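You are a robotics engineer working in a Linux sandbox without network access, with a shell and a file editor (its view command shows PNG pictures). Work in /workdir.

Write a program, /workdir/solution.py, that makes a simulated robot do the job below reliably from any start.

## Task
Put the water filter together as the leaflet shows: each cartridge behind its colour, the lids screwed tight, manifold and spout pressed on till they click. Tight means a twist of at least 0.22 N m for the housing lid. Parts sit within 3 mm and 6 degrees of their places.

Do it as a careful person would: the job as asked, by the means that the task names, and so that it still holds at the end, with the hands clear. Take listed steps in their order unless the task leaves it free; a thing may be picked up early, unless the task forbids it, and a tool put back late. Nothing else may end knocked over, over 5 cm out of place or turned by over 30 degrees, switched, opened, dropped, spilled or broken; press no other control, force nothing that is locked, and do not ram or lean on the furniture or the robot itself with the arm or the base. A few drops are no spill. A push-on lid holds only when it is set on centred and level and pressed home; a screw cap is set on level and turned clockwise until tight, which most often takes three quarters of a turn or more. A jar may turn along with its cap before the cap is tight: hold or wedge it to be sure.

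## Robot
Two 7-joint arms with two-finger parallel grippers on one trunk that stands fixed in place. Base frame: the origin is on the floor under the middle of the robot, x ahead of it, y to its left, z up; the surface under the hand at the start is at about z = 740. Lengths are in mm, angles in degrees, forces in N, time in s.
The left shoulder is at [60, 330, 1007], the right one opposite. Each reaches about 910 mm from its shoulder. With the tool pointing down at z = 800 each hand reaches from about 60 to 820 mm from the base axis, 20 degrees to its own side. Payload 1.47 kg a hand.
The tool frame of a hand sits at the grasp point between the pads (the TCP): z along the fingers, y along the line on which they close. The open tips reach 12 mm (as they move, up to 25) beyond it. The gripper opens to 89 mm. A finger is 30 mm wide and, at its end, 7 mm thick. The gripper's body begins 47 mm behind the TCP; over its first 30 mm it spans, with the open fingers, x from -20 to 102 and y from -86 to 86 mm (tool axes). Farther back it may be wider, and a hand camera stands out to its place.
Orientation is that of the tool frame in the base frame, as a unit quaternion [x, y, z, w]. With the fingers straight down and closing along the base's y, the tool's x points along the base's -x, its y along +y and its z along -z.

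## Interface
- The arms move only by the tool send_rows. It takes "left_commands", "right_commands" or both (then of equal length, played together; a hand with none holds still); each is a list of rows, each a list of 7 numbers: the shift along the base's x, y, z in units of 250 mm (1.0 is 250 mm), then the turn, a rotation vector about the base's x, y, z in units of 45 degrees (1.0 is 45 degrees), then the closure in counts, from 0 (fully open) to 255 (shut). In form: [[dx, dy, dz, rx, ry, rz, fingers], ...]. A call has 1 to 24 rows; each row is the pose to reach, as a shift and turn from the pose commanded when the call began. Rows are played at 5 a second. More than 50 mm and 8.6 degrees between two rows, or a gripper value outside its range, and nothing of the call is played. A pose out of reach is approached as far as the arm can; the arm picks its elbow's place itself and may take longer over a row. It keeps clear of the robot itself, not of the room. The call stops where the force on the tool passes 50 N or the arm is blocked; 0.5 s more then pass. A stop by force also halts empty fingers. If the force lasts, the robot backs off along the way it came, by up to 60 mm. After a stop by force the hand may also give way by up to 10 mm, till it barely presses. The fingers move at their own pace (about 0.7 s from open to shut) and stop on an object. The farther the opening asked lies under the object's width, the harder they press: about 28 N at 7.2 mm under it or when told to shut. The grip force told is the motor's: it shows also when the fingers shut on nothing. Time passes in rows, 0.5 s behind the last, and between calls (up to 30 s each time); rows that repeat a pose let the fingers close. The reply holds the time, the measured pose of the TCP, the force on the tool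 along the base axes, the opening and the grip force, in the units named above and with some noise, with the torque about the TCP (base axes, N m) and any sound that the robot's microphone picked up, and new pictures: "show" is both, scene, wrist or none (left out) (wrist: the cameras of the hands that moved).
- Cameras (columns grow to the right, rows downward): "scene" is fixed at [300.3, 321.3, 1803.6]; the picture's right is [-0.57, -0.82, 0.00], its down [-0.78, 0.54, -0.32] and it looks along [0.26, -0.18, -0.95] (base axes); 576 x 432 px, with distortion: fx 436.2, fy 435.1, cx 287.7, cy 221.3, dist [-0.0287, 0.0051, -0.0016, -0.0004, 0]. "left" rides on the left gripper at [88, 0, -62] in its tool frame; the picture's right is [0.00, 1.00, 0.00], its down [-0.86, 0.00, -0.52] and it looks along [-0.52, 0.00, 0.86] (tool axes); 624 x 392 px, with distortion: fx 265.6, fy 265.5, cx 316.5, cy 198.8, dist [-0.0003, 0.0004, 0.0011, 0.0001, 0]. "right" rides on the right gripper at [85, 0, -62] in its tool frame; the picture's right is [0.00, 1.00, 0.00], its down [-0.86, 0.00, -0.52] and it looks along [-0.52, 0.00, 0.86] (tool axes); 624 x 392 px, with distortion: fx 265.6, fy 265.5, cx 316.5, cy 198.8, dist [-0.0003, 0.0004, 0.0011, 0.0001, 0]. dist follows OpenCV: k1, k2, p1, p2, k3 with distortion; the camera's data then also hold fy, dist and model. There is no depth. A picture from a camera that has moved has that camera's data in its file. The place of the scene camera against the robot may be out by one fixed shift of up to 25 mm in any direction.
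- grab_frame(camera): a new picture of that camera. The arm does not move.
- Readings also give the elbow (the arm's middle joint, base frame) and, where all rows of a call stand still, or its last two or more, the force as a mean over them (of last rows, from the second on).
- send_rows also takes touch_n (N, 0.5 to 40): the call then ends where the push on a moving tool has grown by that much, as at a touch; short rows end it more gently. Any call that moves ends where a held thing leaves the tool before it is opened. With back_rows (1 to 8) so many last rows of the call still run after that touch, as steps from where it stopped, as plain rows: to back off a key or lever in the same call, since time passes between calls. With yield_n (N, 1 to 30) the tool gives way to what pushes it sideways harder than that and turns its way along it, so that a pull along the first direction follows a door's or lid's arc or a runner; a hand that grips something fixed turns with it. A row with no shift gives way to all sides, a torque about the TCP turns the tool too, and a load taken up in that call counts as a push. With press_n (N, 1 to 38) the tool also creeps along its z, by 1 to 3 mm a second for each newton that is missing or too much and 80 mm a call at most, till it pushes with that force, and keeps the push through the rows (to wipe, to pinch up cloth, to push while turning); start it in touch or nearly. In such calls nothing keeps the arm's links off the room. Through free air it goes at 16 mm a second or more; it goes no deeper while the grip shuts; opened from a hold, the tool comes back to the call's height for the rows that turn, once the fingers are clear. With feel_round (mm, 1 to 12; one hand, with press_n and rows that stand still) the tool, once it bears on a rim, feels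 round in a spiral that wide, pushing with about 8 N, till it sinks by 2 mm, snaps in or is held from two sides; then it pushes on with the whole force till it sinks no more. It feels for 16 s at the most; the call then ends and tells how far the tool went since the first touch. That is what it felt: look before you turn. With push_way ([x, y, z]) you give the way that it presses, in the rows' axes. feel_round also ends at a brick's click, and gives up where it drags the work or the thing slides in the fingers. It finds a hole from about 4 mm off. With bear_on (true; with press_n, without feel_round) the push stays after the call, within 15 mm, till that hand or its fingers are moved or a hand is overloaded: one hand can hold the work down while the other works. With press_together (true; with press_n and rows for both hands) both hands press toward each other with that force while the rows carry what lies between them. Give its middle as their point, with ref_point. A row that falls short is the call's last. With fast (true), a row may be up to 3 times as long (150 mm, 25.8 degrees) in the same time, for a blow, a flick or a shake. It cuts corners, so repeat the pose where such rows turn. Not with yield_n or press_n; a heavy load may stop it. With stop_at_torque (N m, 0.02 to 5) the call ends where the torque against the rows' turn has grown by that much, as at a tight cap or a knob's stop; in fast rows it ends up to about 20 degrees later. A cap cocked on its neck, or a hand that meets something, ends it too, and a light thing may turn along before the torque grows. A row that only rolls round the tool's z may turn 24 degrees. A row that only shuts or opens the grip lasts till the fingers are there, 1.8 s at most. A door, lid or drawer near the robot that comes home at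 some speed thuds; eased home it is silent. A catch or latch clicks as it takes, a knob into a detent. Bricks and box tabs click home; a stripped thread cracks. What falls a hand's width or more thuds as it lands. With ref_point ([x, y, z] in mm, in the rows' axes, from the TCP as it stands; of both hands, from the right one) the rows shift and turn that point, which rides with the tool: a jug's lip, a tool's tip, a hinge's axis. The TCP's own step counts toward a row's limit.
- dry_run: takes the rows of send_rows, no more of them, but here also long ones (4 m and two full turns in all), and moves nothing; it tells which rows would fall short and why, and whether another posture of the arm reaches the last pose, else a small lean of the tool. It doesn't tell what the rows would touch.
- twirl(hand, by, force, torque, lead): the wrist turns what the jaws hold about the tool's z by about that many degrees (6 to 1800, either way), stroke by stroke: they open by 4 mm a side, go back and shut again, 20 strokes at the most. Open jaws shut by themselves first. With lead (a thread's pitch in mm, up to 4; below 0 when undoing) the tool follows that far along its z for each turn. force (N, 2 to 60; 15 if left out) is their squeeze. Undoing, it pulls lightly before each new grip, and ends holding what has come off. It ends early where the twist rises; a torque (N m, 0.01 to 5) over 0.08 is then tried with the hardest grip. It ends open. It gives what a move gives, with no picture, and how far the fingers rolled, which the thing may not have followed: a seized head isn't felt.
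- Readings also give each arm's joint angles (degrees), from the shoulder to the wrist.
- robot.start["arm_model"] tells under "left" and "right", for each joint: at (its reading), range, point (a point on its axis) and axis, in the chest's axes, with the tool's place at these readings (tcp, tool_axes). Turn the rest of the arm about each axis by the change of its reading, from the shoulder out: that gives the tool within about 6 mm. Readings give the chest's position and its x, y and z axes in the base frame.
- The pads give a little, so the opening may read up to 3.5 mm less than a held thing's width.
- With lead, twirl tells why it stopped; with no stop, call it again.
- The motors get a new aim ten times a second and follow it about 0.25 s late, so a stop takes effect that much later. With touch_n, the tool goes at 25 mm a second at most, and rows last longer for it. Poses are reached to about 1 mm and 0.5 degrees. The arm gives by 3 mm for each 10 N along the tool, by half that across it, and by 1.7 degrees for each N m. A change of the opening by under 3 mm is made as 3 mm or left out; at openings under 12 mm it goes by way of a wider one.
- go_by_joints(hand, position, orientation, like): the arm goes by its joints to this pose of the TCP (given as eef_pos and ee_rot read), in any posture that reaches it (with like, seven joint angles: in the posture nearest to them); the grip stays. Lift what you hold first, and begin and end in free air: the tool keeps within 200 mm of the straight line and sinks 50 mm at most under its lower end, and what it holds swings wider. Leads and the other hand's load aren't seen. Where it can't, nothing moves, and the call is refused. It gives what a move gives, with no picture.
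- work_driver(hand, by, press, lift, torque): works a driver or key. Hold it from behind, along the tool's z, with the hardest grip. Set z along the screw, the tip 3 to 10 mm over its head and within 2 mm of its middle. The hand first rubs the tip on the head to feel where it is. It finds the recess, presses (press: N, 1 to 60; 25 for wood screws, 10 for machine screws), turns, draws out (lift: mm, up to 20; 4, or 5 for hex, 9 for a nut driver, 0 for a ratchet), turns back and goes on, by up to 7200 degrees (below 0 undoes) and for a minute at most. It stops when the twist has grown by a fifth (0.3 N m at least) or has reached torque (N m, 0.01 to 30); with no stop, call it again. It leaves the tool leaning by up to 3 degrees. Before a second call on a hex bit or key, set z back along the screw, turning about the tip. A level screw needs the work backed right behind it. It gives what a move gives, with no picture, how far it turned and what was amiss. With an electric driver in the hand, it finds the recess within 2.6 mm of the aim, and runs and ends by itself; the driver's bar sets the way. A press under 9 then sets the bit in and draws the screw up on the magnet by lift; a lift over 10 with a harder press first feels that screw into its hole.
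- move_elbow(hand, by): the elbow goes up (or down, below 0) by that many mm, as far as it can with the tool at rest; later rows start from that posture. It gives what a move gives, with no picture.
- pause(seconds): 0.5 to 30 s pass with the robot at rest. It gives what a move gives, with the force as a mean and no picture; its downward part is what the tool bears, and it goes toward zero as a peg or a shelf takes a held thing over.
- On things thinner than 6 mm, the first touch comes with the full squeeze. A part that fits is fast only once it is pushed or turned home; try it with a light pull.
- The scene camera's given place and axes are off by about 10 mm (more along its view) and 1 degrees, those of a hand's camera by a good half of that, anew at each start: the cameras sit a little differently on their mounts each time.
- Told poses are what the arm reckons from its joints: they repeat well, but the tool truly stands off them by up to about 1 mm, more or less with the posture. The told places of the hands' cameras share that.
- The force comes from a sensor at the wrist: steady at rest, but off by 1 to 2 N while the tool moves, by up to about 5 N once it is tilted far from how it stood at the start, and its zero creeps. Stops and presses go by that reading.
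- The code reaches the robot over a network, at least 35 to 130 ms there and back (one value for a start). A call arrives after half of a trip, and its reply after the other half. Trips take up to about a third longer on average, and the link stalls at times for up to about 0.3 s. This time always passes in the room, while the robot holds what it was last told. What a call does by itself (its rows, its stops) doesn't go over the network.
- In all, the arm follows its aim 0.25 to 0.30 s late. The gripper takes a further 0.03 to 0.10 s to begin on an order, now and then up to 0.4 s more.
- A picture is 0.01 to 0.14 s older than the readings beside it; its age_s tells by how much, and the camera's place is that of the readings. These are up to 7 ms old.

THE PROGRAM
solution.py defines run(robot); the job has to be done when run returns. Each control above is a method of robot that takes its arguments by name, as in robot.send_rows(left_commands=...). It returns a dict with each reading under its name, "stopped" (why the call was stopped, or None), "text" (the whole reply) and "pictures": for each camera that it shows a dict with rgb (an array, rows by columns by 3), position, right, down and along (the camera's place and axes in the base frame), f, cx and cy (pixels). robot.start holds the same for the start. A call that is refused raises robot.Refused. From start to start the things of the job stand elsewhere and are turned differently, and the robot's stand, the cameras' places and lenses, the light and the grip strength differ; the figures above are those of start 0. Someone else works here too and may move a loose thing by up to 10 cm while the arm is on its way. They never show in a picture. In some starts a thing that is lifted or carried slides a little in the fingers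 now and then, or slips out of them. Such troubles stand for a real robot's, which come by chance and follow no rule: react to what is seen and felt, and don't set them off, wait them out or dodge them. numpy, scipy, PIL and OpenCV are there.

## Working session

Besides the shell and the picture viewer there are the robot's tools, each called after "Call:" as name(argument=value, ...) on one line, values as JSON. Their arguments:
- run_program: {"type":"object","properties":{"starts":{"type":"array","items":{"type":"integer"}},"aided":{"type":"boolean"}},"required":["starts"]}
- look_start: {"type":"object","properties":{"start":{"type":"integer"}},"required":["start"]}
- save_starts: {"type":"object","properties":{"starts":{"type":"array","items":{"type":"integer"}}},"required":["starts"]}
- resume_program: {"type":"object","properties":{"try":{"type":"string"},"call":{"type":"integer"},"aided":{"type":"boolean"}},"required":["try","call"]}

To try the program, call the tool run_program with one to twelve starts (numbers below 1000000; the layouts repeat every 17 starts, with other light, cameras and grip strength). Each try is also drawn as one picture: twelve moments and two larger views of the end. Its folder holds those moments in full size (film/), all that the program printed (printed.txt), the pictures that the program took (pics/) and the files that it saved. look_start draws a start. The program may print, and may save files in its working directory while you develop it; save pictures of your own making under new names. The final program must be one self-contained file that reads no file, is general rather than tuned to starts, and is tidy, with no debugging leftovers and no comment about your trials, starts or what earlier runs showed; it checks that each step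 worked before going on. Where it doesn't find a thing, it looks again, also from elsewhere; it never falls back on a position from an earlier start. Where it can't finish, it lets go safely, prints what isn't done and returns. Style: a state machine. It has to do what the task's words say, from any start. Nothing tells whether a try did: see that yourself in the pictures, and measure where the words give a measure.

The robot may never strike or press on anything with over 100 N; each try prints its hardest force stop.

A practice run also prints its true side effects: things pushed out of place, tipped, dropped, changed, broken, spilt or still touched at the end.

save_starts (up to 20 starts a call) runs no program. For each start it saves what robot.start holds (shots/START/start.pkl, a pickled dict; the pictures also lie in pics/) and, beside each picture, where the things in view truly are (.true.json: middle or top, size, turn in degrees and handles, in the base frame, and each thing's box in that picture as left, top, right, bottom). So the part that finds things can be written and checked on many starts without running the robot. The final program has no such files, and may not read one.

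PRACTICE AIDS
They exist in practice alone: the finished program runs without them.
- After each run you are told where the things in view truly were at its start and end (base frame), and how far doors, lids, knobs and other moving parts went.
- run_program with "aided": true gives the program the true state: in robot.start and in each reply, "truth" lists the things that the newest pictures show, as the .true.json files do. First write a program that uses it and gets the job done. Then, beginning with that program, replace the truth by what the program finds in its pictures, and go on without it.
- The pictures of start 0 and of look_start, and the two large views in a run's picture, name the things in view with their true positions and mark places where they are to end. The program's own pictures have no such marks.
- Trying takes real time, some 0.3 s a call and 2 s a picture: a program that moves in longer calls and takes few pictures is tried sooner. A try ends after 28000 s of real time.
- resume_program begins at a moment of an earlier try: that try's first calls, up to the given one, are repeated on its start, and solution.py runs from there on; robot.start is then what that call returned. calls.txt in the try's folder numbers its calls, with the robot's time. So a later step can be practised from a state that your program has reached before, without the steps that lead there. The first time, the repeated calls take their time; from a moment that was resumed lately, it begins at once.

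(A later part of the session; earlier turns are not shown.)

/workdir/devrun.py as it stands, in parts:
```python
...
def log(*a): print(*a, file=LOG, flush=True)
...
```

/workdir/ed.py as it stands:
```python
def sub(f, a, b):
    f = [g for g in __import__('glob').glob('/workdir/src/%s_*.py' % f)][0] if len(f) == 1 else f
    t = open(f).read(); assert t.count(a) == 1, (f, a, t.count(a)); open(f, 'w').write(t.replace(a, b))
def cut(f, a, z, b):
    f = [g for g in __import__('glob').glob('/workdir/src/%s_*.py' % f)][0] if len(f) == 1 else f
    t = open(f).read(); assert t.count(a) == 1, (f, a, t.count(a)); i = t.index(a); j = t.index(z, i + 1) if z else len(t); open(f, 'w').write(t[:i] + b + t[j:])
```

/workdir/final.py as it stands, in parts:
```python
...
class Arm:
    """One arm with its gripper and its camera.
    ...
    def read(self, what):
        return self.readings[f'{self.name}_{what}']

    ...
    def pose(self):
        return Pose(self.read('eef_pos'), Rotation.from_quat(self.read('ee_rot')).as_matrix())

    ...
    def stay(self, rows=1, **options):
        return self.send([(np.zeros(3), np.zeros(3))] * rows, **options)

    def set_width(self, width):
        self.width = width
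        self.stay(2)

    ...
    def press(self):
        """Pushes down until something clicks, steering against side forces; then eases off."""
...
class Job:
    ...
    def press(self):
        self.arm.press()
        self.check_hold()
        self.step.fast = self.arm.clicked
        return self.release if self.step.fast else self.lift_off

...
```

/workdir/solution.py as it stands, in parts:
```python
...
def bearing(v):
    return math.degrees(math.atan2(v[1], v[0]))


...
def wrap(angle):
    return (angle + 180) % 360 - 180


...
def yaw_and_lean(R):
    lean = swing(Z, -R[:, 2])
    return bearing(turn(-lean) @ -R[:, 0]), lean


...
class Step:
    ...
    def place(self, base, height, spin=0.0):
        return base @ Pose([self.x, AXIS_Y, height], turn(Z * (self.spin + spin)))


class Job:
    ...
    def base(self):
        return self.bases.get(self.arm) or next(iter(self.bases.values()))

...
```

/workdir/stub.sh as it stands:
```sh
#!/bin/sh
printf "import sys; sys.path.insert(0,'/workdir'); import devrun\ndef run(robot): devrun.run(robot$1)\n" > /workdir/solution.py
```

```bash
cd /workdir && python - <<'E'
import cv2, numpy as np, json
ims=[]
for n in (531,533,535,537,541,551,569,571):
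    im=cv2.imread(f'runs/090_start127/pics/{n}_right.png'); cv2.putText(im,str(n),(5,15),0,.5,(0,255,255),1); ims.append(im)
ims.append(np.zeros_like(ims[0]))
cv2.imwrite('tmp/a.png',np.vstack([np.hstack(ims[i:i+3]) for i in (0,3,6)]))
E
cat devrun.py; sed -n 455,492p runs/090_start127/calls.txt | tr '\n' ';'
```

```text
# dev wrapper: logs states, saves views with truth
import sys, pickle, time
sys.path.insert(0, '/workdir')
import src.f_job as J, src.b_vision as V
from src.f_job import *
np.set_printoptions(suppress=True, linewidth=200, precision=1)
LOG = open('log.txt', 'w')
def log(*a): print(*a, file=LOG, flush=True)
class Spy:
    def __init__(s, robot): s.r = robot; s.start = robot.start; s.Refused = robot.Refused; s.n = 0; s.truth = None; s.t = 0; s.quiet = 0; s.verbose = False; s.f = 0; s.watch = False
    def __getattr__(s, name):
        f = getattr(s.r, name)
        def g(**kw):
            r = f(**kw); s.n += 1; s.t = r.get('time', s.t)
            if r.get('pictures'): s.truth = r.get('truth')
            if r.get('heard'): log(f'   #{s.n} heard', r['heard'], s.f)
            s.f = (r.get('left_ft_force'), r.get('right_ft_force'))
            if s.watch and name in ('send_rows', 'go_by_joints'):
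                T = s.r.grab_frame(camera='scene').get('truth') or []; log('      watch', s.n, name, [(t['name'][-8:], t['centre'], t['yaw']) for t in T if 'base' in t['name'] or 'manif' in t['name']], r['left_eef_pos'], r['left_joint angles'], r['right_eef_pos'], r['right_joint angles'])
            if s.verbose and name == 'send_rows':
                h = 'left' if 'left_commands' in kw else 'right'; log('      ', s.n, r[h + '_eef_pos'], r[h + '_ft_force'], r[h + '_opening'], r[h + '_joint angles'], (r['stopped'] or '')[:50])
            if 'feel_round' in kw: log('   felt', {k: v for k, v in r.items() if not k.startswith(('left', 'right', 'chest', 'pict', 'text', 'truth'))})
            if r['stopped'] and 'touch_n' not in kw: log(f'   #{s.n} {name} stopped:', r['stopped'][:110], r.get('fingers rolled', ''))
            for h in ('left', 'right'):
                j = r.get(h + '_joint angles')
                if j is not None and abs(j[2]) > 70 and s.n > s.quiet: s.quiet = s.n + 30; log(f'   #{s.n} posture', h, j)
            if 'out of reach' in r['text'] and name != 'move_elbow': log(f'   #{s.n} short', r['text'][max(0, r['text'].find('out of reach') - 80):][:200].replace('\n', ' '))
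            return r
        return g
def tru(job, p, dz=0):
    T = job.left.robot.truth
    key = {'white cartridge': 'sediment', 'black cartridge': 'carbon', 'orange cartridge': 'mineral', 'lid': 'housing lid'}.get(job.part.name, job.part.name)
    T = [t for t in T or [] if key in t['name']]
    if not T: return ''
    c = p @ {'Cartridge': [0, 0, 50], 'Ring': [0, 0, 0], 'Lid': [0, 0, 26.5], 'Manifold': [0, 0, 21], 'Spout': [33, 0, 49.3]}[type(job.part).__name__]
    t = min(T, key=lambda t: norm(c - t['centre']))
    return f"err {c - t['centre']} tilt {p.tilt:.1f}/{t['tilt']}"
def save(job, n):
    arms = {a.name: (a.camera, a.white, a.width) for a in (job.left, job.right)}
    pickle.dump(dict(arms=arms, arm=job.arm.name, parked=[a.name for a in job.parked], bases={a.name: b for a, b in job.bases.items()}, trays={a.name: b for a, b in job.trays.items()},
        loose={p.name: v for p, v in job.loose.items()}, held=job.held, chosen=job.chosen, done=[s.done for s in job.steps], step=job.steps.index(job.step) if job.step in job.steps else 0, stepid=str(job.step), leaflet=job.leaflet, dones={str(s): s.done for s in job.steps}, now=job.now,
        readings={k: v for k, v in job.left.readings.items() if k.startswith(('left_', 'right_'))}), open(f'j{n:04d}_{job.now}.pk', 'wb'))
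def restore(job, f, readings=False):
    d = pickle.load(open(f, 'rb')); A = {'left': job.left, 'right': job.right}
    for n, (c, w, wd) in d['arms'].items(): A[n].camera, A[n].white, A[n].width = c, w, wd
    job.arm = A[d['arm']]; job.parked = {A[n] for n in d['parked']}; job.bases = {A[n]: b for n, b in d['bases'].items()}; job.trays = {A[n]: b for n, b in d['trays'].items()}
    for p in job.loose: job.loose[p] = d['loose'][p.name]
    job.held, job.chosen = d['held'], d['chosen']
    for s, x in zip(job.steps, d['done']): s.done = x
    job.step = job.steps[d['step']] if d['step'] < len(job.steps) else job.steps[0]; job.leaflet = d.get('leaflet') or (job.bases and job.base @ Pose(195 * Y))
    if 'dones' in d:
        for s in job.steps: s.done = d['dones'].get(str(s), False)
        job.step = ([s for s in job.steps if str(s) == d['stepid']] + [job.step])[0]
    if readings: job.left.readings.update(d['readings'])
    return d['now']
def run(robot, resume=None, state=None, skip=(), stop=None, most=0, verbose=('drag', 'feel_in'), drop=(), goon=False, watch=()):
    spy = Spy(robot); job = Job(spy); k = [0]
    rng = np.random.default_rng(int(1000 * abs(robot.start['left_eef_pos'][0]) + sum(p['rgb'].sum() for p in robot.start.get('pictures', {}).values())) % 2 ** 31)
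    if drop == 'mix': skip, drop = [((3,4,5,6,7,8,9,10),(0,1,2)), ((3,4,5,6,7,8,9,10),(0,1,2)), ((0,1,2,3,4,5,9,10),(6,7,8)), ((0,1,2,3,4,5),(10,)), ((0,1,2,3,4,5),(10,))][int(rng.integers(5))]
    todrop = [job.steps[i] for i in drop]; follow = Arm.follow
    def dropping(arm, way, **kw):
        if job.now == 'align' and job.held and job.step in todrop and len(way) > 4:
            todrop.remove(job.step); n = int(rng.integers(2, len(way) - 1)); a = max(0, n - 4)
            if a: follow(arm, way[:a + 1])
            st = way[a]; leg = way[a + 1:n + 2]; c = int((FULLY_OPEN - job.part.gape - 8) / 0.347)
            rows = [[*map(float, (q.p - st.p) / 250), *map(float, turn_vector(q.R @ st.R.T) / 45), 255 if i < len(leg) - 2 else c] for i, q in enumerate(leg)]
            arm.command('send_rows', **{arm.name + '_commands': rows + rows[-1:] * 2}); log('   DROPPED at', arm.pose.p, n, len(way))
            arm.set_width(0); return False
        return follow(arm, way, **kw)
    Arm.follow = dropping
    def look(arm):
        pic = arm.stay(show='wrist')['pictures'][arm.name]; v = View(pic, arm); k[0] += 1
        d = dict(pic); d.update(tcp=arm.pose.p, quat=arm.read('ee_rot'), arm=arm.name, opening=arm.opening, truth=spy.truth, camera=arm.camera, white=arm.white, held=job.held, part=job.part.name, state=job.now, base=job.bases.get(arm), x=job.step.x)
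        pickle.dump(d, open(f'v{spy.n:04d}_{job.now}_{job.part.name.split()[0]}.pkl', 'wb')); return v
    J.look = look; J.print = lambda *a: log('   >', *a)
    for name in ('survey', 'find', 'sweep', 'pick', 'align', 'put_down', 'set_on', 'screw', 'press', 'check', 'recover', 'finish', 'level_ring', 'seek', 'drag', 'feel_in', 'regrip', 'lift_off', 'hand_over'):
        if not hasattr(job, name): continue
        def wrap_(f, name=name):
            def g():
                job.now = name; spy.verbose = name in verbose; spy.watch = name in watch; save(job, spy.n); log(f'#{spy.n} {spy.t:.0f}s {name} [{job.step}]')
                try: nxt = f()
                except Trouble as e: log('   TROUBLE', e, job.arm.name, job.arm.pose.p, job.arm.opening); raise
                a = job.arm
                if name == 'survey': log('  ', {p.name: [q.p.round().tolist() for q in v] for p, v in job.loose.items()}, [t.p for t in job.trays.values()])
                if name == 'find' and job.chosen: log('  ', a.name, job.chosen.p, tru(job, job.chosen))
                if name == 'pick' and job.held: log('   tool', job.shunned[-1].p, 'lean', yaw_and_lean(job.shunned[-1].R)[1], 'twist', round(a.twist(job.shunned[-1])), 'opening', a.opening, 'held', job.held.p)
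                if name in ('set_on', 'feel_in') and job.held: log('   foot', a.pose @ job.held.p - job.step.place(job.base, job.part.seat).p)
                if name == 'seek': log('   loose', [(q.p.round().tolist(), round(q.tilt), tru(job, q)) for q in job.loose[job.part]])
                if name == 'check': log('   q', round(job.quality, 2), 'off', job.chosen.p - job.step.place(job.base, job.part.home).p, tru(job, job.chosen), 'high', round(bearing(-job.chosen.R[:, 2]) - job.grip_side) % 360)
                if name == 'align' and job.held: job.grip_side = bearing(a.pose.p - a.pose @ job.held.p)
                if most and spy.n > most: return job.finish
                if stop and stop(job): return job.finish
                return nxt
            return g
        setattr(job, name, wrap_(getattr(job, name)))
    mh = job.measure_hold
    def measure_hold(view):
        h0 = job.held; r = mh(view); h = job.held
        log('   hold', h.p, 'd', h.p - h0.p, turn_vector(h.R @ h0.R.T), 'before', tru(job, view.tool @ h0), 'after', tru(job, view.tool @ h), round(r,2)); return r
    job.measure_hold = measure_hold
    job.steps = [s for i, s in enumerate(job.steps) if i not in skip]
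    job.now = ''; job.grip_side = 0
    if robot.start.get('time', 0) > 1:
        import glob
        def dist(f):
            r = pickle.load(open(f, 'rb'))['readings']
            return sum(norm(np.subtract(r[k], robot.start[k])) for k in ('left_eef_pos', 'right_eef_pos', 'left_joint angles', 'right_joint angles') if k in robot.start)
        resume = min(sorted(glob.glob(f'/workdir/runs/{resume}*/j*.pk')), key=dist); log('resume', resume, dist(resume))
        now = restore(job, resume); job.lost_at = job.arm.pose.p if now == 'seek' else None; first = [getattr(job, state or now)]; sv = job.survey; job.survey = lambda: (first.pop() if first else sv)()
    job.run()
    while goon and any(not s.done for s in job.steps):
        log('   GAVE UP', job.step); job.steps.remove(job.step); job.lost_at = None; job.survey = job.next_step
        job.step = Step(job.part, job.step.x); job.run()
455 935.6 s send_rows;456 937.1 s send_rows;457 943.1 s send_rows;458 944.2 s send_rows;459 945.0 s send_rows;460 946.6 s send_rows;461 947.4 s send_rows;462 948.1 s send_rows;463 948.9 s send_rows;464 949.6 s send_rows;465 952.2 s send_rows;466 953.0 s send_rows;467 953.9 s send_rows;468 954.9 s send_rows;469 955.8 s send_rows;470 956.8 s send_rows;471 957.8 s send_rows;472 958.7 s send_rows;473 959.7 s send_rows;474 960.6 s send_rows;475 962.2 s send_rows;476 963.8 s send_rows;477 967.9 s send_rows;478 968.7 s send_rows;479 969.9 s send_rows;480 970.6 s send_rows;481 973.1 s send_rows;482 973.9 s send_rows;483 976.9 s send_rows;484 977.7 s send_rows;485 983.0 s send_rows;486 983.9 s send_rows;487 984.7 s send_rows;488 985.4 s send_rows;489 987.1 s send_rows;490 987.8 s send_rows;491 988.6 s send_rows;492 992.5 s send_rows;
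```

View /workdir/tmp/a.png

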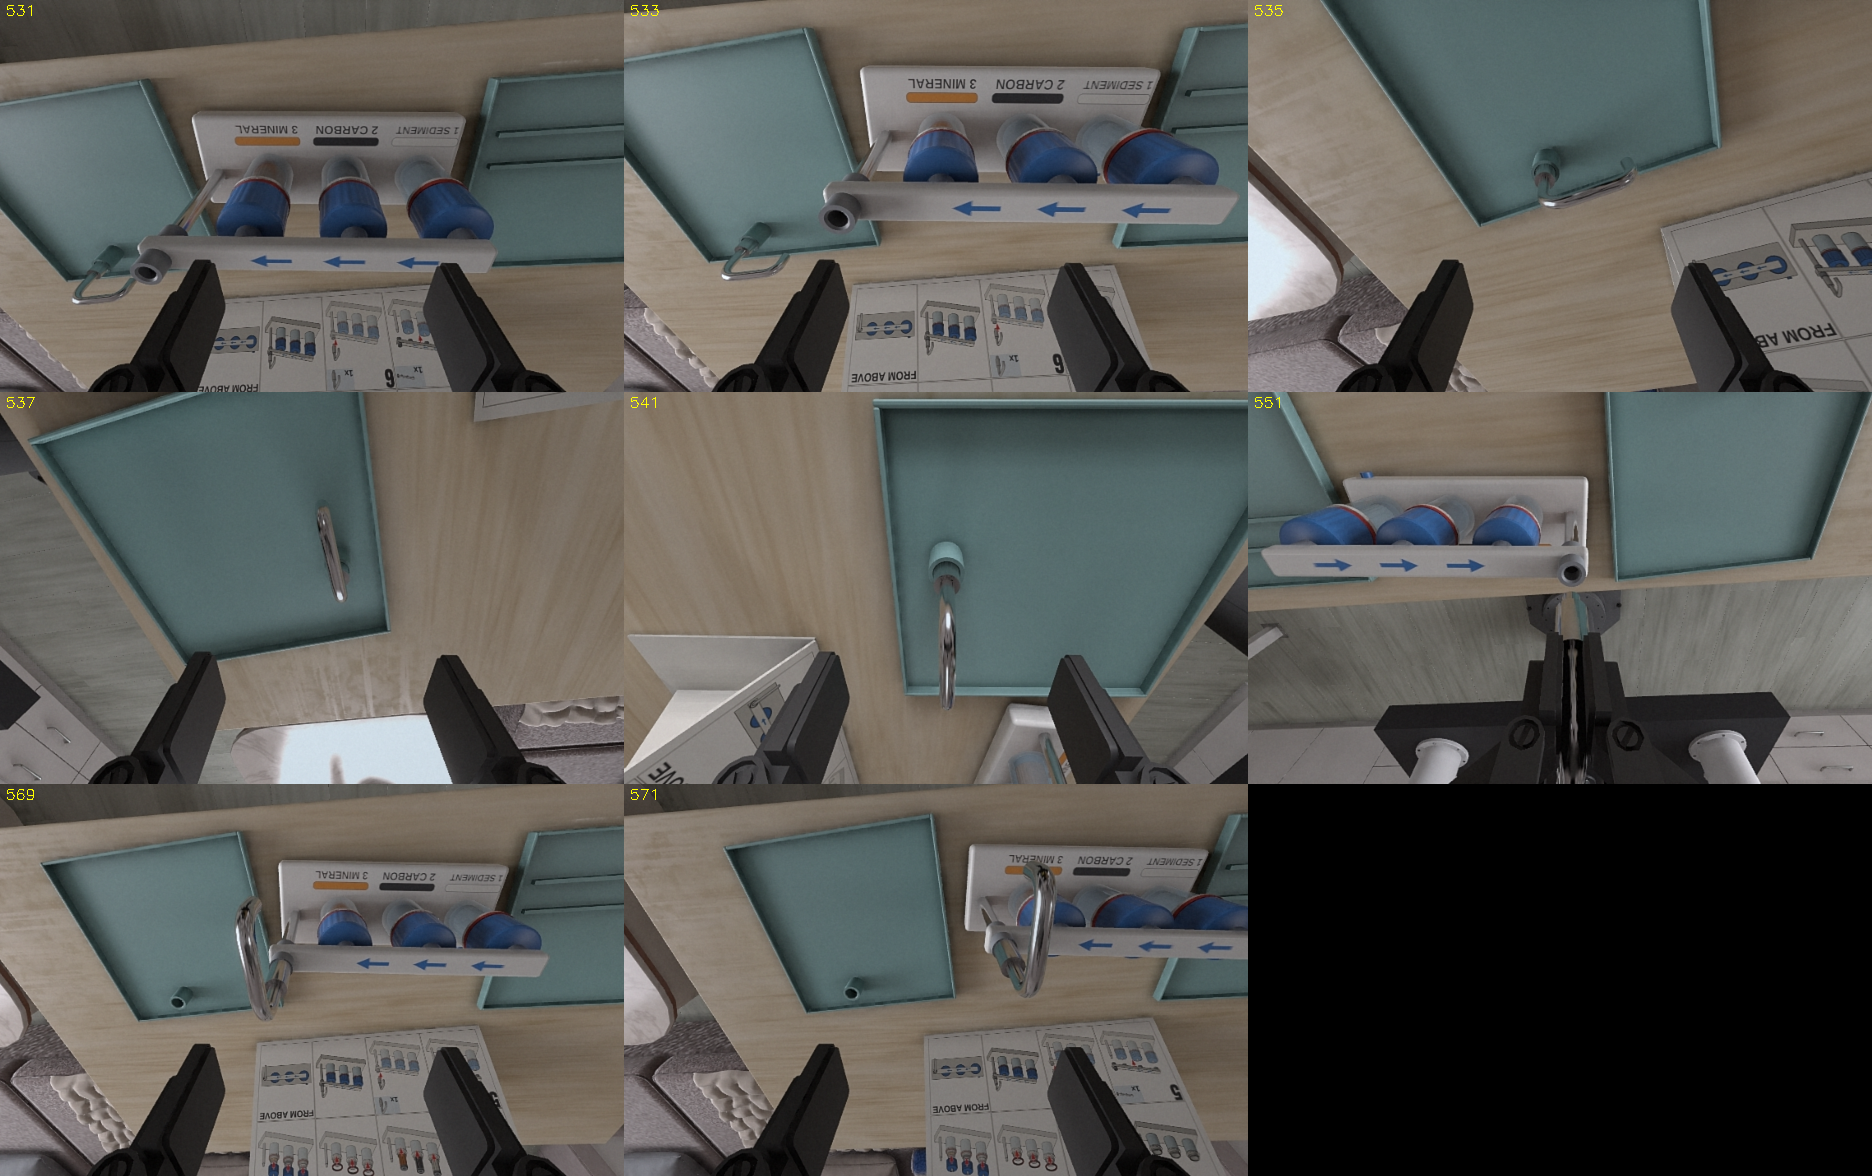

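```bash
cd /workdir && cp solution.py fallback_090.py && python - <<'E'
from ed import sub
sub('devrun.py', "r[h + '_joint angles'], (r['stopped'] or '')[:50])", "r[h + '_joint angles'], 'yaw %.1f' % yaw_and_lean(Rotation.from_quat(r[h + '_ee_rot']).as_matrix())[0], yaw_and_lean(Rotation.from_quat(r[h + '_ee_rot']).as_matrix())[1], r[h + '_ft_torque'], (r['stopped'] or '')[:50])")
sub('devrun.py', "                if name == 'align' and job.held: job.grip_side", "                if name == 'check' and job.part is job.spout: log('   yaw', round(wrap(bearing(job.chosen.R[:, 0]) - bearing(job.step.place(job.base, 0).R[:, 0])), 1), 'base', round(bearing(job.base.R[:, 0]), 1), [(t['name'], t['yaw'], t['centre']) for t in spy.truth or [] if 'spout' in t['name'] or 'base' in t['name'] or 'manif' in t['name']])\n                if name == 'align' and job.held: job.grip_side")
E
./stub.sh ", verbose=('feel_in','press','set_on')"; cat solution.py
```

```text
import sys; sys.path.insert(0,'/workdir'); import devrun
def run(robot): devrun.run(robot, verbose=('feel_in','press','set_on'))
```

Call:
run_program(starts=[127], aided=true)

```text
start 127: the program ran to its end; ended at 1030 s after 522 calls; force stops 0; side effects: none; picture: runs/091_start127/film.png
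truly, at the start (base frame, mm): water filter base middle [631.0, 99.0, 817.0], turned -94.0 degrees; sediment cartridge middle [730.0, 445.0, 796.0], turned 35.0 degrees; sealing ring middle [845.0, 398.0, 751.0], turned 77.0 degrees; carbon cartridge middle [745.0, 327.0, 796.0], turned -90.0 degrees; sealing ring middle [829.0, 500.0, 754.0], turned -73.0 degrees; mineral cartridge middle [700.0, 640.0, 790.0], turned -36.0 degrees; sealing ring middle [717.0, 516.0, 754.0], turned 79.0 degrees; housing lid middle [588.0, -132.0, 772.0], turned -86.0 degrees; housing lid middle [594.0, -215.0, 772.0], turned -86.0 degrees; housing lid middle [599.0, -297.0, 772.0], turned -86.0 degrees; pipe manifold middle [683.0, -209.0, 767.0], turned -86.0 degrees; swivel spout middle [758.0, -200.0, 795.0], turned -176.0 degrees
truly, at the end (base frame, mm): water filter base middle [623.0, 99.0, 817.0], turned -96.0 degrees; sediment cartridge middle [643.0, 201.0, 820.0], turned 8.0 degrees; sealing ring middle [634.0, 119.0, 837.0], turned -38.0 degrees; carbon cartridge middle [634.0, 118.0, 820.0], turned -104.0 degrees; sealing ring middle [624.0, 33.0, 837.0], turned 167.0 degrees; mineral cartridge middle [624.0, 33.0, 820.0], turned -93.0 degrees; sealing ring middle [643.0, 202.0, 837.0], turned 39.0 degrees; housing lid middle [643.0, 202.0, 866.0], turned 57.0 degrees; housing lid middle [634.0, 118.0, 866.0], turned -23.0 degrees; housing lid middle [625.0, 33.0, 866.0], turned 111.0 degrees; pipe manifold middle [631.0, 88.0, 902.0], turned -96.0 degrees; swivel spout middle [585.0, -23.0, 959.0], turned -96.0 degrees
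```

```bash
cd /workdir && sed -n '/find \[spout/,$p' runs/091_start127/log.txt | cut -c1-260; grep -n "check \[\|screw" runs/091_start127/log.txt | head -20
```

```text
#480 962s find [spout]
   right [ 760.4 -234.5  746.1] err [ 0.5 -1.6  0.4] tilt 0.2/1
#484 969s pick [spout]
   tool [ 760.1 -234.   816.6] lean [ 0.3  0.2 -0. ] twist 274 opening 9.9 held [-1.3  0.  71.2]
#496 989s align [spout]
#503 999s set_on [spout]
       504 [619.5, -27.0, 992.4] [-1.4, 0.2, 0.0] 9.9 [24.2, 34.6, 6.7, 65.0, -3.8, 80.4, 36.4] yaw 173.9 [ 0.2 -0.1  0. ] [-0.12, -0.13, 0.01] stopped in row 18 (right hand): the force on the t
       505 [619.2, -27.1, 992.1] [-1.4, 0.2, 0.1] 9.9 [24.1, 34.5, 6.7, 65.2, -3.8, 80.3, 36.4] yaw 174.0 [ 0.2 -0.1  0. ] [-0.1, -0.13, 0.01] stopped in row 3 (right hand): the force on the to
   foot [-0.2  0.2 10.9]
#505 1004s feel_in [spout]
       506 [618.4, -28.5, 982.3] [-1.3, 0.4, 0.8] 9.9 [23.7, 33.6, 6.9, 68.4, -3.3, 77.7, 36.1] yaw 174.0 [ 0.7 -0.2  0. ] [-0.05, -0.13, 0.01] stopped in row 3 (right hand): it sank and bears a
   felt {'stopped': 'stopped in row 3 (right hand): it sank and bears again, or is held from two sides; the commanded pose is now the measured one', 'time': 1007.6, 'the right tool went since the first touch': [-0.7, -1.2, -10.0], 'stopped in row 3 (right hand
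   #506 send_rows stopped: stopped in row 3 (right hand): it sank and bears again, or is held from two sides; the commanded pose is now t 
   foot [-1.  -0.6  1.1]
#506 1008s press [spout]
       507 [618.4, -28.4, 982.2] [-1.9, 0.1, 3.8] 9.9 [23.7, 33.5, 6.9, 68.5, -3.3, 77.6, 36.1] yaw 174.0 [ 0.8 -0.3  0. ] [-0.1, -0.07, 0.01] 
       508 [618.1, -28.4, 982.1] [-1.8, 0.4, 7.0] 9.9 [23.6, 33.2, 6.9, 69.1, -3.3, 77.0, 36.1] yaw 174.0 [ 0.9 -0.5  0. ] [-0.14, -0.06, 0.0] 
       509 [618.0, -28.4, 982.0] [-2.1, -0.3, 10.5] 9.9 [23.6, 33.1, 6.9, 69.4, -3.3, 76.8, 36.1] yaw 174.0 [ 0.9 -0.6  0. ] [-0.12, 0.0, 0.01] 
       510 [617.6, -28.3, 981.5] [-2.0, 0.1, 14.1] 9.9 [23.6, 32.6, 6.9, 70.2, -3.3, 76.1, 36.1] yaw 174.0 [ 1.1 -0.9  0. ] [-0.14, -0.05, 0.0] 
       511 [617.2, -28.6, 981.4] [-2.0, 0.0, 17.5] 9.9 [23.5, 32.1, 6.9, 71.1, -3.2, 75.4, 36.1] yaw 174.0 [ 1.3 -1.1  0. ] [-0.06, -0.09, 0.0] 
       512 [617.1, -28.6, 981.3] [-2.3, -0.1, 19.6] 9.9 [23.5, 32.0, 6.9, 71.4, -3.2, 75.1, 36.1] yaw 174.0 [ 1.4 -1.2  0. ] [-0.08, -0.08, 0.0] 
   #513 heard snap ([0.0, 0.2, 0.0], [-2.3, -0.1, 19.6])
       513 [617.8, -28.1, 980.3] [3.9, 3.0, 21.2] 9.9 [23.7, 32.2, 6.8, 71.1, -3.6, 75.2, 36.5] yaw 173.8 [ 1.  -1.4  0. ] [-0.42, 0.07, -0.09] 
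       514 [619.1, -27.7, 980.6] [2.4, 2.0, 0.8] 9.9 [24.0, 33.7, 6.7, 68.5, -3.8, 77.4, 36.5] yaw 173.8 [ 0.3 -0.6  0. ] [-0.37, -0.22, -0.06] 
       515 [617.5, -27.9, 979.4] [-0.9, 0.7, -0.1] 31.5 [23.8, 33.5, 6.8, 69.0, -3.3, 77.2, 36.4] yaw 173.8 [ 0.7 -0.3  0. ] [-0.12, -0.16, 0.0] 
       516 [618.0, -27.9, 1010.1] [-0.8, 0.3, 0.3] 31.5 [24.0, 33.9, 6.8, 63.4, -3.3, 82.3, 36.3] yaw 173.8 [ 0.8 -0.4  0. ] [-0.07, -0.15, 0.0] 
#516 1017s check [spout]
   q 0.66 off [-0.1 -0.6  1.2] err [1.7 0.4 0.3] tilt 0.4/0 high 340
   yaw -0.8 base -96.6 [('water filter base', -96.0, [623.0, 99.0, 817.0]), ('pipe manifold', -96.0, [631.0, 88.0, 902.0]), ('swivel spout', -96.0, [585.0, -23.0, 959.0])]
#521 1026s finish [spout]
   > The water filter is put together.
16:#64 111s check [white cartridge on housing 1]
30:#93 150s check [black cartridge on housing 2]
44:#121 194s check [orange cartridge on housing 3]
69:#181 300s check [sealing ring on housing 1]
91:#242 395s check [sealing ring on housing 2]
113:#308 497s check [sealing ring on housing 3]
116:#324 524s check [sealing ring on housing 3]
129:#354 574s screw [lid on housing 1]
131:#357 644s check [lid on housing 1]
145:#389 698s screw [lid on housing 2]
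146:#391 700s check [lid on housing 2]
149:#403 715s screw [lid on housing 2]
151:#406 787s check [lid on housing 2]
164:#437 838s screw [lid on housing 3]
166:#440 901s check [lid on housing 3]
189:#476 955s check [manifold]
217:#516 1017s check [spout]
```

```bash
cd /workdir && cat > solution.py <<'E'
import sys; sys.path.insert(0,'/workdir')
from src.f_job import *
np.set_printoptions(suppress=True, linewidth=200, precision=1)
def run(robot):
    a = Arm(robot, 'right', dict(robot.start)); a.width = 0
    def show(tag, r=None):
        T = robot.grab_frame(camera='scene').get('truth') or []
        print(tag, a.pose.p, yaw_and_lean(a.pose.R), a.force, a.read('ft_torque'), a.opening, r and r['stopped'], r and r.get('heard'), [(t['name'][-5:], t['centre'], t['yaw'], t['tilt']) for t in T if 'spout' in t['name'] or 'base' in t['name']])
    show('start')
    r = a.stay(3, press_n=8, feel_round=6, push_way=[0, 0, -1]); show('felt', r); print(r['text'][-600:])
    send = a.send
    def s(*x, **k):
        r = send(*x, **k); show('  row', r); return r
    a.send = s
    a.press()
    a.set_width(32)
E

```

```text
(no output)
```

Call:
resume_program(try="090_start127", call=503, aided=true)

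```text
start 127: the program ran to its end; ended at 1038 s after 17 calls; force stops 0; side effects: none; picture: runs/092_start127/film.png
truly, at the start (base frame, mm): water filter base middle [631.0, 99.0, 817.0], turned -94.0 degrees; sediment cartridge middle [730.0, 445.0, 796.0], turned 35.0 degrees; sealing ring middle [845.0, 398.0, 751.0], turned 77.0 degrees; carbon cartridge middle [745.0, 327.0, 796.0], turned -90.0 degrees; sealing ring middle [829.0, 500.0, 754.0], turned -73.0 degrees; mineral cartridge middle [700.0, 640.0, 790.0], turned -36.0 degrees; sealing ring middle [717.0, 516.0, 754.0], turned 79.0 degrees; housing lid middle [588.0, -132.0, 772.0], turned -86.0 degrees; housing lid middle [594.0, -215.0, 772.0], turned -86.0 degrees; housing lid middle [599.0, -297.0, 772.0], turned -86.0 degrees; pipe manifold middle [683.0, -209.0, 767.0], turned -86.0 degrees; swivel spout middle [758.0, -200.0, 795.0], turned -176.0 degrees
truly, at the end (base frame, mm): water filter base middle [630.0, 99.0, 817.0], turned -95.0 degrees; sediment cartridge middle [647.0, 204.0, 820.0], turned 10.0 degrees; sealing ring middle [642.0, 118.0, 837.0], turned 21.0 degrees; carbon cartridge middle [641.0, 118.0, 820.0], turned -103.0 degrees; sealing ring middle [634.0, 34.0, 837.0], turned 166.0 degrees; mineral cartridge middle [634.0, 34.0, 820.0], turned -86.0 degrees; sealing ring middle [647.0, 203.0, 837.0], turned 30.0 degrees; housing lid middle [648.0, 203.0, 866.0], turned 59.0 degrees; housing lid middle [641.0, 118.0, 866.0], turned -18.0 degrees; housing lid middle [634.0, 34.0, 866.0], turned 112.0 degrees; pipe manifold middle [638.0, 88.0, 902.0], turned -95.0 degrees; swivel spout middle [595.0, -26.0, 959.0], turned -90.0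 degrees; filter lid tray middle [668.0, -210.0, 758.0], turned -86.0 degrees; water filter leaflet middle [970.0, 82.0, 873.0], turned -87.0 degrees
-26.5 990.9] (175.5287262077074, array([-0. , -0.1,  0. ])) [-1.1  0.4 -0.2] [-0.08, -0.13, 0.01] 9.9 None None [(' base', [629.0, 100.0, 817.0], -94.0, 0), ('spout', [595.0, -22.0, 968.0], -96.0, 2)]
felt [629.4 -26.8 981.4] (175.75780720667709, array([ 0.2, -0.5,  0. ])) [-3.9  0.1  7.7] [-0.08, 0.03, 0.0] 9.9 None None [(' base', [630.0, 99.0, 817.0], -95.0, 0), ('spout', [596.0, -26.0, 960.0], -90.0, 1)]
ft_elbow: [-24.8, 263.8, 1285.0]
right_eef_pos: [629.4, -26.8, 981.4]
right_ee_rot: [0.999, -0.037, 0.004, -0.002]
right_ft_force: [-3.9, 0.1, 7.7]
right_mean force: [-0.81, -0.81, 7.05]
right_ft_torque: [-0.08, 0.03, 0.0]
right_opening: 9.9
right_gripper_force: 28.1
right_joint angles: [25.4, 36.6, 4.3, 63.6, -2.6, 79.5, 33.7]
right_elbow: [254.1, -234.0, 1211.1]
right joints allow a turn about the tool's z of: [150.0, -220.0]
the right tool went since the first touch: [1.2, -0.3, -0.4]
chest position: [-0.2, -0.0, 1007.2]
chest axes: [[1.0, 0.0, 0.0003], [0.0, 1.0, 0.0], [-0.0003, 0.0, 1.0]]
  row [629.5 -26.9 981.3] (175.75780720667709, array([ 0.3, -0.5,  0. ])) [-5.  -0.2 11.4] [-0.12, 0.16, 0.01] 9.9 None None [(' base', [630.0, 99.0, 817.0], -95.0, 0), ('spout', [596.0, -26.0, 959.0], -90.0, 1)]
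  row [629.1 -27.  981.2] (175.64326235223916, array([ 0.2, -0.7,  0. ])) [-4.9 -0.8 14.9] [-0.13, 0.11, 0.0] 9.9 None None [(' base', [630.0, 99.0, 817.0], -95.0, 0), ('spout', [596.0, -26.0, 959.0], -90.0, 1)]
  row [628.6 -27.3 981.4] (175.64326235223916, array([ 0.4, -1. ,  0. ])) [-3.9 -0.1 17.5] [-0.1, 0.03, 0.0] 9.9 None None [(' base', [630.0, 99.0, 817.0], -95.0, 0), ('spout', [595.0, -26.0, 959.0], -90.0, 1)]
  row [628.5 -27.3 981.3] (175.64326235223916, array([ 0.5, -1.2,  0. ])) [-4.4 -0.6 20.9] [-0.13, 0.08, 0.01] 9.9 None None [(' base', [630.0, 99.0, 817.0], -95.0, 0), ('spout', [595.0, -26.0, 959.0], -90.0, 1)]
  row [628.9 -27.5 980.1] (175.64326235223916, array([ 0.6, -1.2,  0. ])) [-3.4 -0.7 23.5] [-0.1, 0.22, 0.03] 9.9 None snap [(' base', [630.0, 99.0, 817.0], -95.0, 0), ('spout', [595.0, -26.0, 959.0], -90.0, 0)]
  row [629.3 -27.4 980.2] (175.7578072066771, array([ 0.4, -0.9,  0. ])) [-5.3 -1.4  7.7] [0.08, -0.27, 0.04] 9.9 None None [(' base', [630.0, 99.0, 817.0], -95.0, 0), ('spout', [596.0, -26.0, 959.0], -90.0, 0)]
  row [629.1 -27.3 980.2] (175.75780720667709, array([ 0.4, -1. ,  0. ])) [-0.7  0.3 -0.1] [-0.06, -0.13, 0.0] 31.5 None None [(' base', [630.0, 99.0, 817.0], -95.0, 0), ('spout', [595.0, -26.0, 959.0], -90.0, 0)]
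```

```bash
cd /workdir && sed -n 1,215p src/d_parts.py
```

```text
from src.c_base import *  # dev


# ---------------------------------------------------------------------------------------------
# The loose things
# ---------------------------------------------------------------------------------------------

TRAY_FLOOR, TRAY_RIM = TABLE + 6, TABLE + 16
MOST_LEAN = 56


def spots(*outlines):
    return np.vstack(outlines)[:, :3]


def resting(tip, height, axis=Y):
    """A way to rest: tipped about a level axis, with the origin at a height."""
    return Pose(Z * height, turn(axis * tip))


def end_for_end(length):
    return Pose(), Pose(Z * length, turn(X * 180))


def side_gaps(blocks, points):
    """The level distance of each point from each block."""
    x, y, yaw, half_length, half_width, radius, _ = np.transpose(blocks)
    dx, dy = points[:, :1] - x, points[:, 1:2] - y
    c, s = np.cos(np.radians(yaw)), np.sin(np.radians(yaw))
    return np.hypot(np.maximum(np.abs(dx * c + dy * s) - half_length, 0),
                    np.maximum(np.abs(dy * c - dx * s) - half_width, 0)) - radius


def ground(blocks, points, margin=0.0):
    """The height of whatever lies under each point."""
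    return np.where(side_gaps(blocks, points) <= margin, np.array(blocks)[:, 6], TABLE).max(1)


def agreement(views, colour, points, least_views=0.6):
    """For each row of points, how far those of them that are in sight, in enough views, show a colour."""
    if colour.startswith('not '):
        return 1 - agreement(views, colour[4:], points)
    sight, shown = 0, 0
    for view in views:
        at = view.project(points)
        clear = view.sample(view.clear, at)
        sight, shown = sight + clear.sum(1), shown + (clear * view.sample(view.maps[colour], at)).sum(1)
    return shown / np.maximum(sight, least_views * points.shape[1])


def right_way_up(pose, views, colour, height, mirrored, least_rise):
    """Whether a colour shows at a height on a thing's axis rather than at the like point of its other end."""
    votes = 0
    for view, (z, way) in itertools.product(views, ((height, 1), (mirrored, -1))):
        at = view.project(pose @ [Z * z])
        if way * unit(pose.inverse() @ view.camera.p - Z * z)[2] > least_rise and view.sample(view.clear, at)[0] > 0.5:
            votes += way * (view.sample(view.maps[colour], at)[0] - 0.4)
    return votes >= 0


class Thing:
    """What a thing looks like.

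    rests: the ways in which it may lie. probes: the colours that points of it show, the first
    point being its anchor. spread: how far a fit may move it from where a search put it.
    twins: the poses, in its own frame, in which its outline is much the same. apart: sightings
    that are closer together than this are of the same thing.
    """
    grid_step, yaw_step = 3.0, 30
    signal = 'vivid'
    spread = (4, 4, 4, 0, 0, 0)
    reaches = (5, 3, 2, 1.5)
    good_fit, least_views = 0.5, 0.6
    most_guesses, most_alike = 8, 12
    centre, apart = np.zeros(3), 30
    twins = (Pose(),)

    def is_same(self, a, b):
        return norm(a @ self.centre - b @ self.centre) < self.apart

    def differ(self, a, b):
        return norm((a.p - b.p)[:2]) > 15

    def search(self, views, area):
        """Poses in an area at which the colours fit this thing, the likeliest first."""
        grid = area(self.grid_step)
        (key, anchor), *probes = self.probes
        hits = []
        for rest in self.rests:
            rest = rest + (rest @ anchor[0]) * [-1, -1, 0]
            first = agreement(views, key, grid[:, None] + rest @ anchor, self.least_views)
            for yaw in range(0, 360, self.yaw_step):
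                pose = Pose(R=turn(Z * yaw)) @ rest
                places, score = grid[first > 0.45], first[first > 0.45] ** 0.3
                for colour, points in probes:
                    if len(places):
                        score = score * agreement(views, colour, places[:, None] + pose @ points, self.least_views)
                        places, score = places[score > 0.35], score[score > 0.35]
                hits += [(score[k], pose + places[k]) for k in np.argsort(-score)[:100]]
        best, crowd = [], collections.Counter()
        for _, pose in sorted(hits, key=lambda hit: -hit[0]):
            cell = tuple((pose @ self.centre)[:2] // 60)
            if crowd[cell] < self.most_alike and all(self.differ(pose, other) for other in best):
                best.append(pose)
                crowd[cell] += 1
            if len(best) == self.most_guesses:
                break
        return best

    def refine(self, pose, views, spread=None):
        return refine(pose, spread or self.spread, self.outline, views, reaches=self.reaches, signal=self.signal)

    def is_genuine(self, pose, views):
        return all(agreement(views, colour, (pose @ points)[None], self.least_views)[0] > 0.5
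                   for colour, points in self.probes)

    def locate(self, views, guesses):
        """The guesses that are borne out, fitted, the best first."""
        fits = sorted((self.refine(pose, views) for pose in guesses), key=lambda fitted: -fitted[1])
        found = []
        for pose in [pose @ twin for pose, quality in fits if quality > self.good_fit for twin in self.twins]:
            if not any(self.is_same(pose, other) for other in found) and self.is_genuine(pose, views):
                found.append(pose)
        return found


class Tray(Thing):
    rests = (resting(0, TABLE),)
    grid_step, yaw_step = 7.0, 4
    signal = 'tealness'
    spread = (5, 5, 0, 0, 0, 2)
    good_fit = 0.4

    def __init__(self):
        def square(half):
            edge = spots(line([-105, half, 10], [105, half, 10], 6))
            return np.vstack([edge @ turn(Z * angle) for angle in range(0, 360, 90)])
        self.probes = (('teal', [(-40, -40, 6)]), ('teal', square(124)), ('not teal', square(147)),
                       *(('not teal', side) for side in np.split(square(175), 4)))

    def outline(self, eye):
        parts = []
        for angle in range(0, 360, 90):
            out, along = heading(angle), heading(angle + 90)
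            middle = out * 133.5 if eye @ out > 135 else out * 135.2 + Z * 15.5
            parts.append(line(middle - 120 * along, middle + 120 * along, 16))
        return np.vstack(parts)


class Leaflet(Thing):
    """Its origin is on the line of its foot, from where it leans back along y."""
    rests = (resting(0, TABLE),)
    yaw_step = 1
    spread = (4, 4, 0, 0, 0, 1)
    good_fit = 0.35
    foot = line(-170 * X, 170 * X, 40)
    probes = (('white', [(0, 2, 6)]), ('white', foot[:, :3] + (0, 2, 6)), ('not white', foot[:, :3] - 8 * Y))

    def outline(self, eye):
        return self.foot

    @staticmethod
    def centred(pose, views):
        """Slides a pose along the foot till the white of the paper stops at both its ends."""
        shifts = np.arange(-120, 121, 2)[:, None, None] * X
        score = 0
        for view, side, gap in itertools.product(views, (1, -1), (3, 7, 11)):
            end = spots(line([210 * side, 4, 10], [210 * side, 29, 80])) + shifts
            inner, outer = (view.project(pose @ (end + way * gap * side * X)) for way in (-1, 1))
            step = view.sample(view.maps['white'], inner) - view.sample(view.maps['white'], outer)
            score += (step * view.sample(view.clear, inner) * view.sample(view.clear, outer)).sum(1)
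        return pose @ Pose(shifts[score.argmax(), 0])


class Fallen(Thing):
    """How a part looks when it lies on its side or leans on something."""
    grid_step, yaw_step = 5.0, 12
    spread = (5, 5, 5, 6, 6, 6)
    reaches = (10, 6, 4, 2, 1.5)
    most_guesses = 150

    def __init__(self, part, attitudes, probes, **traits):
        self.outline, self.signal, self.probes = part.fallen_outline, part.signal, probes
        self.centre, self.is_same = part.centre, part.is_same
        vars(self).update(traits)
        self.rests = [Pose(Z * (TABLE + rise - (part.skin @ R.T)[:, 2].min()), R)
                      for R in attitudes for rise in (0, 10, 30)]

    def differ(self, a, b):
        return np.abs(a.p - b.p).max() > 12 or a.R[:, 2] @ b.R[:, 2] < 0.92


class Part(Thing):
    """A part of the filter: how it is gripped and where it belongs.

    bulk: balls (x, y, z, radius) that fill it. round: whether any turn about its axis will do.
    looks: how many close pictures it takes to place it. most_tilt: beyond this it counts as fallen.
    Gripping. width: its width in the fingers, which come at it opened to `gape`, at one of the
    `spins` and `leans`, with `clearance` from its neighbours, and reach down to `tips_at`. waists:
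    the heights at which it is gripped when it lies. lift: how far it is raised straight up.
    Carrying. slack: how it may shift in the fingers. lowest_grip: a hold below this height won't
    do to set it on. topples: the tilt from which it falls over when it is put down.
    Placing. lookout: from where, off its place, that place is measured. seat: its height above the
    table when it is set on, to within `drop`, which it comes to from `entry`. home: its height
    when it is fast. mark: a probe that shows there.
    """
    spins = range(0, 360, 15)
    leans = (0, 8, -8, 16, -16, 24, -24, 32, -32)
    round, looks, most_tilt = True, 1, 5
    waists, topples, lowest_grip = (), 30, -math.inf
    drop, clearance = 2.1, 1.5
    lookout = (0, 0, 0)
    slack = (1.5, 1, 1, 0, 0, 0)
```

```bash
cd /workdir && sed -n 215,320p src/d_parts.py; grep -n "def landings" -A8 src/d_parts.py; sed -n 545,566p src/d_parts.py
```

```text
    def skin(self):
        """Points all over it."""
        ways = np.vstack([np.eye(3), -np.eye(3), box_corners([-1] * 3, [1] * 3) / math.sqrt(3)])
        return (self.bulk[:, None, :3] + self.bulk[:, None, 3:] * ways).reshape(-1, 3)

    @property
    def centre(self):
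        return self.bulk[:, :3].mean(0)

    @property
    def height(self):
        return self.skin[:, 2].max()

    def aspect(self, pose):
        """What it looks like in a pose."""
        return self.fallen if pose.tilt > self.most_tilt else self

    def fallen_aspects(self):
        return [self.fallen]

    def grips(self, pose, arm, blocks):
        """Tool poses that grip it, each with a cost."""
        return self.side_grips(pose, blocks) if pose.tilt > 40 else self.top_grips(pose)

    def side_grips(self, pose, blocks):
        """Grips across the waist of a part that lies, leaning as far toward its top as need be to stand it up."""
        axis = pose.R[:, 2]
        for waist, lean, side in itertools.product(self.waists, range(-MOST_LEAN, MOST_LEAN + 1, 8), (1, -1)):
            cost = 0.5 * abs(lean) + abs(waist - self.waists[0])
            waist = pose @ (Z * waist)
            across = side * unit(np.cross(Z, axis))
            up = turn(across * lean) @ Z
            tool = Pose(waist + up * (tip_length(self.width) - 8), np.c_[np.cross(up, across), across, -up])
            yield from self.off_the_ground(tool, cost + 0.6 * norm(swing(up, axis)), blocks, waist[2] - 5)

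    def off_the_ground(self, tool, cost, blocks, limit):
        """A grip raised till the finger tips are free, provided that they still reach below a limit."""
        tips = tool @ np.vstack(gripper_pieces(self.gape)[0:4:3])
        rise = max(0, np.max(ground(blocks, tips, 2) + 1.5 - tips[:, 2]))
        if tips[:, 2].min() + rise < limit:
            yield tool + Z * rise, cost + rise

    def top_grips(self, pose):
        pad = tip_length(self.width) - 8
        for spin, lean in itertools.product(self.spins, self.leans):
            R = turn(Z * spin) @ turn(Y * lean) @ DOWN
            angle = math.radians(abs(lean))
            middle = Z * (self.tips_at + 8 * math.cos(angle) + 15 * math.sin(angle))
            yield pose @ Pose(middle - pad * R[:, 2], R), abs(lean)

    def handles(self, pose, way):
        """Points on which to set a finger tip to draw it along a way."""
        tops = pose @ self.bulk[:, :3] + self.bulk[:, 3:] * unit(Z - 0.5 * way)
        return tops[::1 + len(tops) // 5]

    def is_gripped(self, opening):
        return abs(opening - self.width) < 3.5

    def centred(self, held):
        """Where it is in the tool once the fingers have drawn it between them."""
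        return Pose(held.p * [1, 0, 1], turn(swing(held.R[:, 2], unit(held.R[:, 2] * [1, 0, 1]))) @ held.R)

    def landings(self, home):
        """Poses in which it may be found once it has been set on."""
        return [home, home + Z * (self.seat - self.home)]

    def held_outline(self, eye):
        return self.outline(eye)

    def seated_outline(self, eye):
        return self.outline(eye)

    def fallen_outline(self, eye):
        return self.outline(eye)


class Cartridge(Part):
    rests = (resting(0, TABLE + 3),)
    bulk = np.array([(0, 0, z, 18.5) for z in (18.5, 40, 60, 81.5)])
    good_fit, apart = 0.7, 45
    width, gape, tips_at, lift = 36.4, 50, 70, 120
    waists, topples, lowest_grip = (84, 55, 30, 12), 12, 75
    entry, seat, home, drop = NECK_TOP, 45.0, 30.0, 10

    def __init__(self, colour):
        self.name, self.colour = f'{colour} cartridge', colour
        self.probes = (('hole', [(0, 0, 100)]), ('white', spots(circle(Z * 100, 12, 8))), (colour, self.side(0)))
        self.mark = self.probes[0]
        self.fallen = Fallen(self, [turn(Y * tip) for tip in range(20, 131, 10)],
                             ((colour, [(-18, 0, 50)]), (colour, self.side(180)),
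                              ('not ' + colour, [(0, y, z) for y in (-30, 30) for z in (20, 50, 80)]),
                              ('white', [(-18, 0, 4), (-18, 0, 96)])),
                             is_genuine=self.is_genuine, good_fit=0.62, twins=end_for_end(100))

    @staticmethod
    def side(facing):
        return spots(*(circle(Z * z, 18, 3, facing, 45) for z in (30, 52, 75)))

    def is_genuine(self, pose, views):
        """Tells the colours apart by the body beside its own cap, and the top from the foot by its hole."""
        shades = []
        for view in views:
            facing = bearing(pose.inverse() @ view.camera.p)
            cap, body = (view.project(pose @ points) for points in
                         (spots(circle(Z * 96, 18, 5, facing, 40)), self.side(facing)))
278:    def landings(self, home):
279-        """Poses in which it may be found once it has been set on."""
280-        return [home, home + Z * (self.seat - self.home)]
281-
282-    def held_outline(self, eye):
283-        return self.outline(eye)
284-
285-    def seated_outline(self, eye):
286-        return self.outline(eye)
--
419:    def landings(self, home):
420-        hanging = [Pose(home.p + Z * 10, turn(21 * heading(angle))) for angle in range(0, 360, 45)]
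421-        return [home, home + Z * 17, *hanging]
422-
423-
424-class Lid(Part):
425-    name = 'lid'
426-    rests = (resting(0, TRAY_FLOOR),)
427-    probes = (('white', [(0, 0, 49)]), ('blue', spots(circle(Z * 38, 21, 10, 0, 110))),
        for x, z, outward in [(x, 0.7, -1) for x in self.sockets] + [(115, 41.5, 1)]:
            mouth = np.array([x, 0, z])
            openness = outward * unit(eye - mouth)[2]
            if openness > 0.75:
                parts.append(circle(mouth, 5.4, 10))
            elif openness > -0.6:
                parts += [flanks(mouth - 2 * outward * Z, 10.55, -5 * outward, eye, 3),
                          circle(mouth, 10.55, 4, bearing(eye - mouth) + 180 * (openness > 0), 50)]
        return np.vstack(parts)


def spout_tube():
    """The middle line of the spout's tube, which bends toward its own x."""
    def bend(x, z, radius, facing):
        return circle([x, z, 0], radius, 5, facing, 45)[:, [0, 2, 1, 3, 5, 4]]
    return np.vstack([line([0, 0, 54], [0, 0, 70], 5), bend(20, 72, 20, 135),
                      line([23, 0, 92], [53, 0, 92], 7), bend(56, 78, 14, 45),
                      line([70, 0, 76], [70, 0, 69], 3)])


class Spout(Part):
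    name = 'spout'
```

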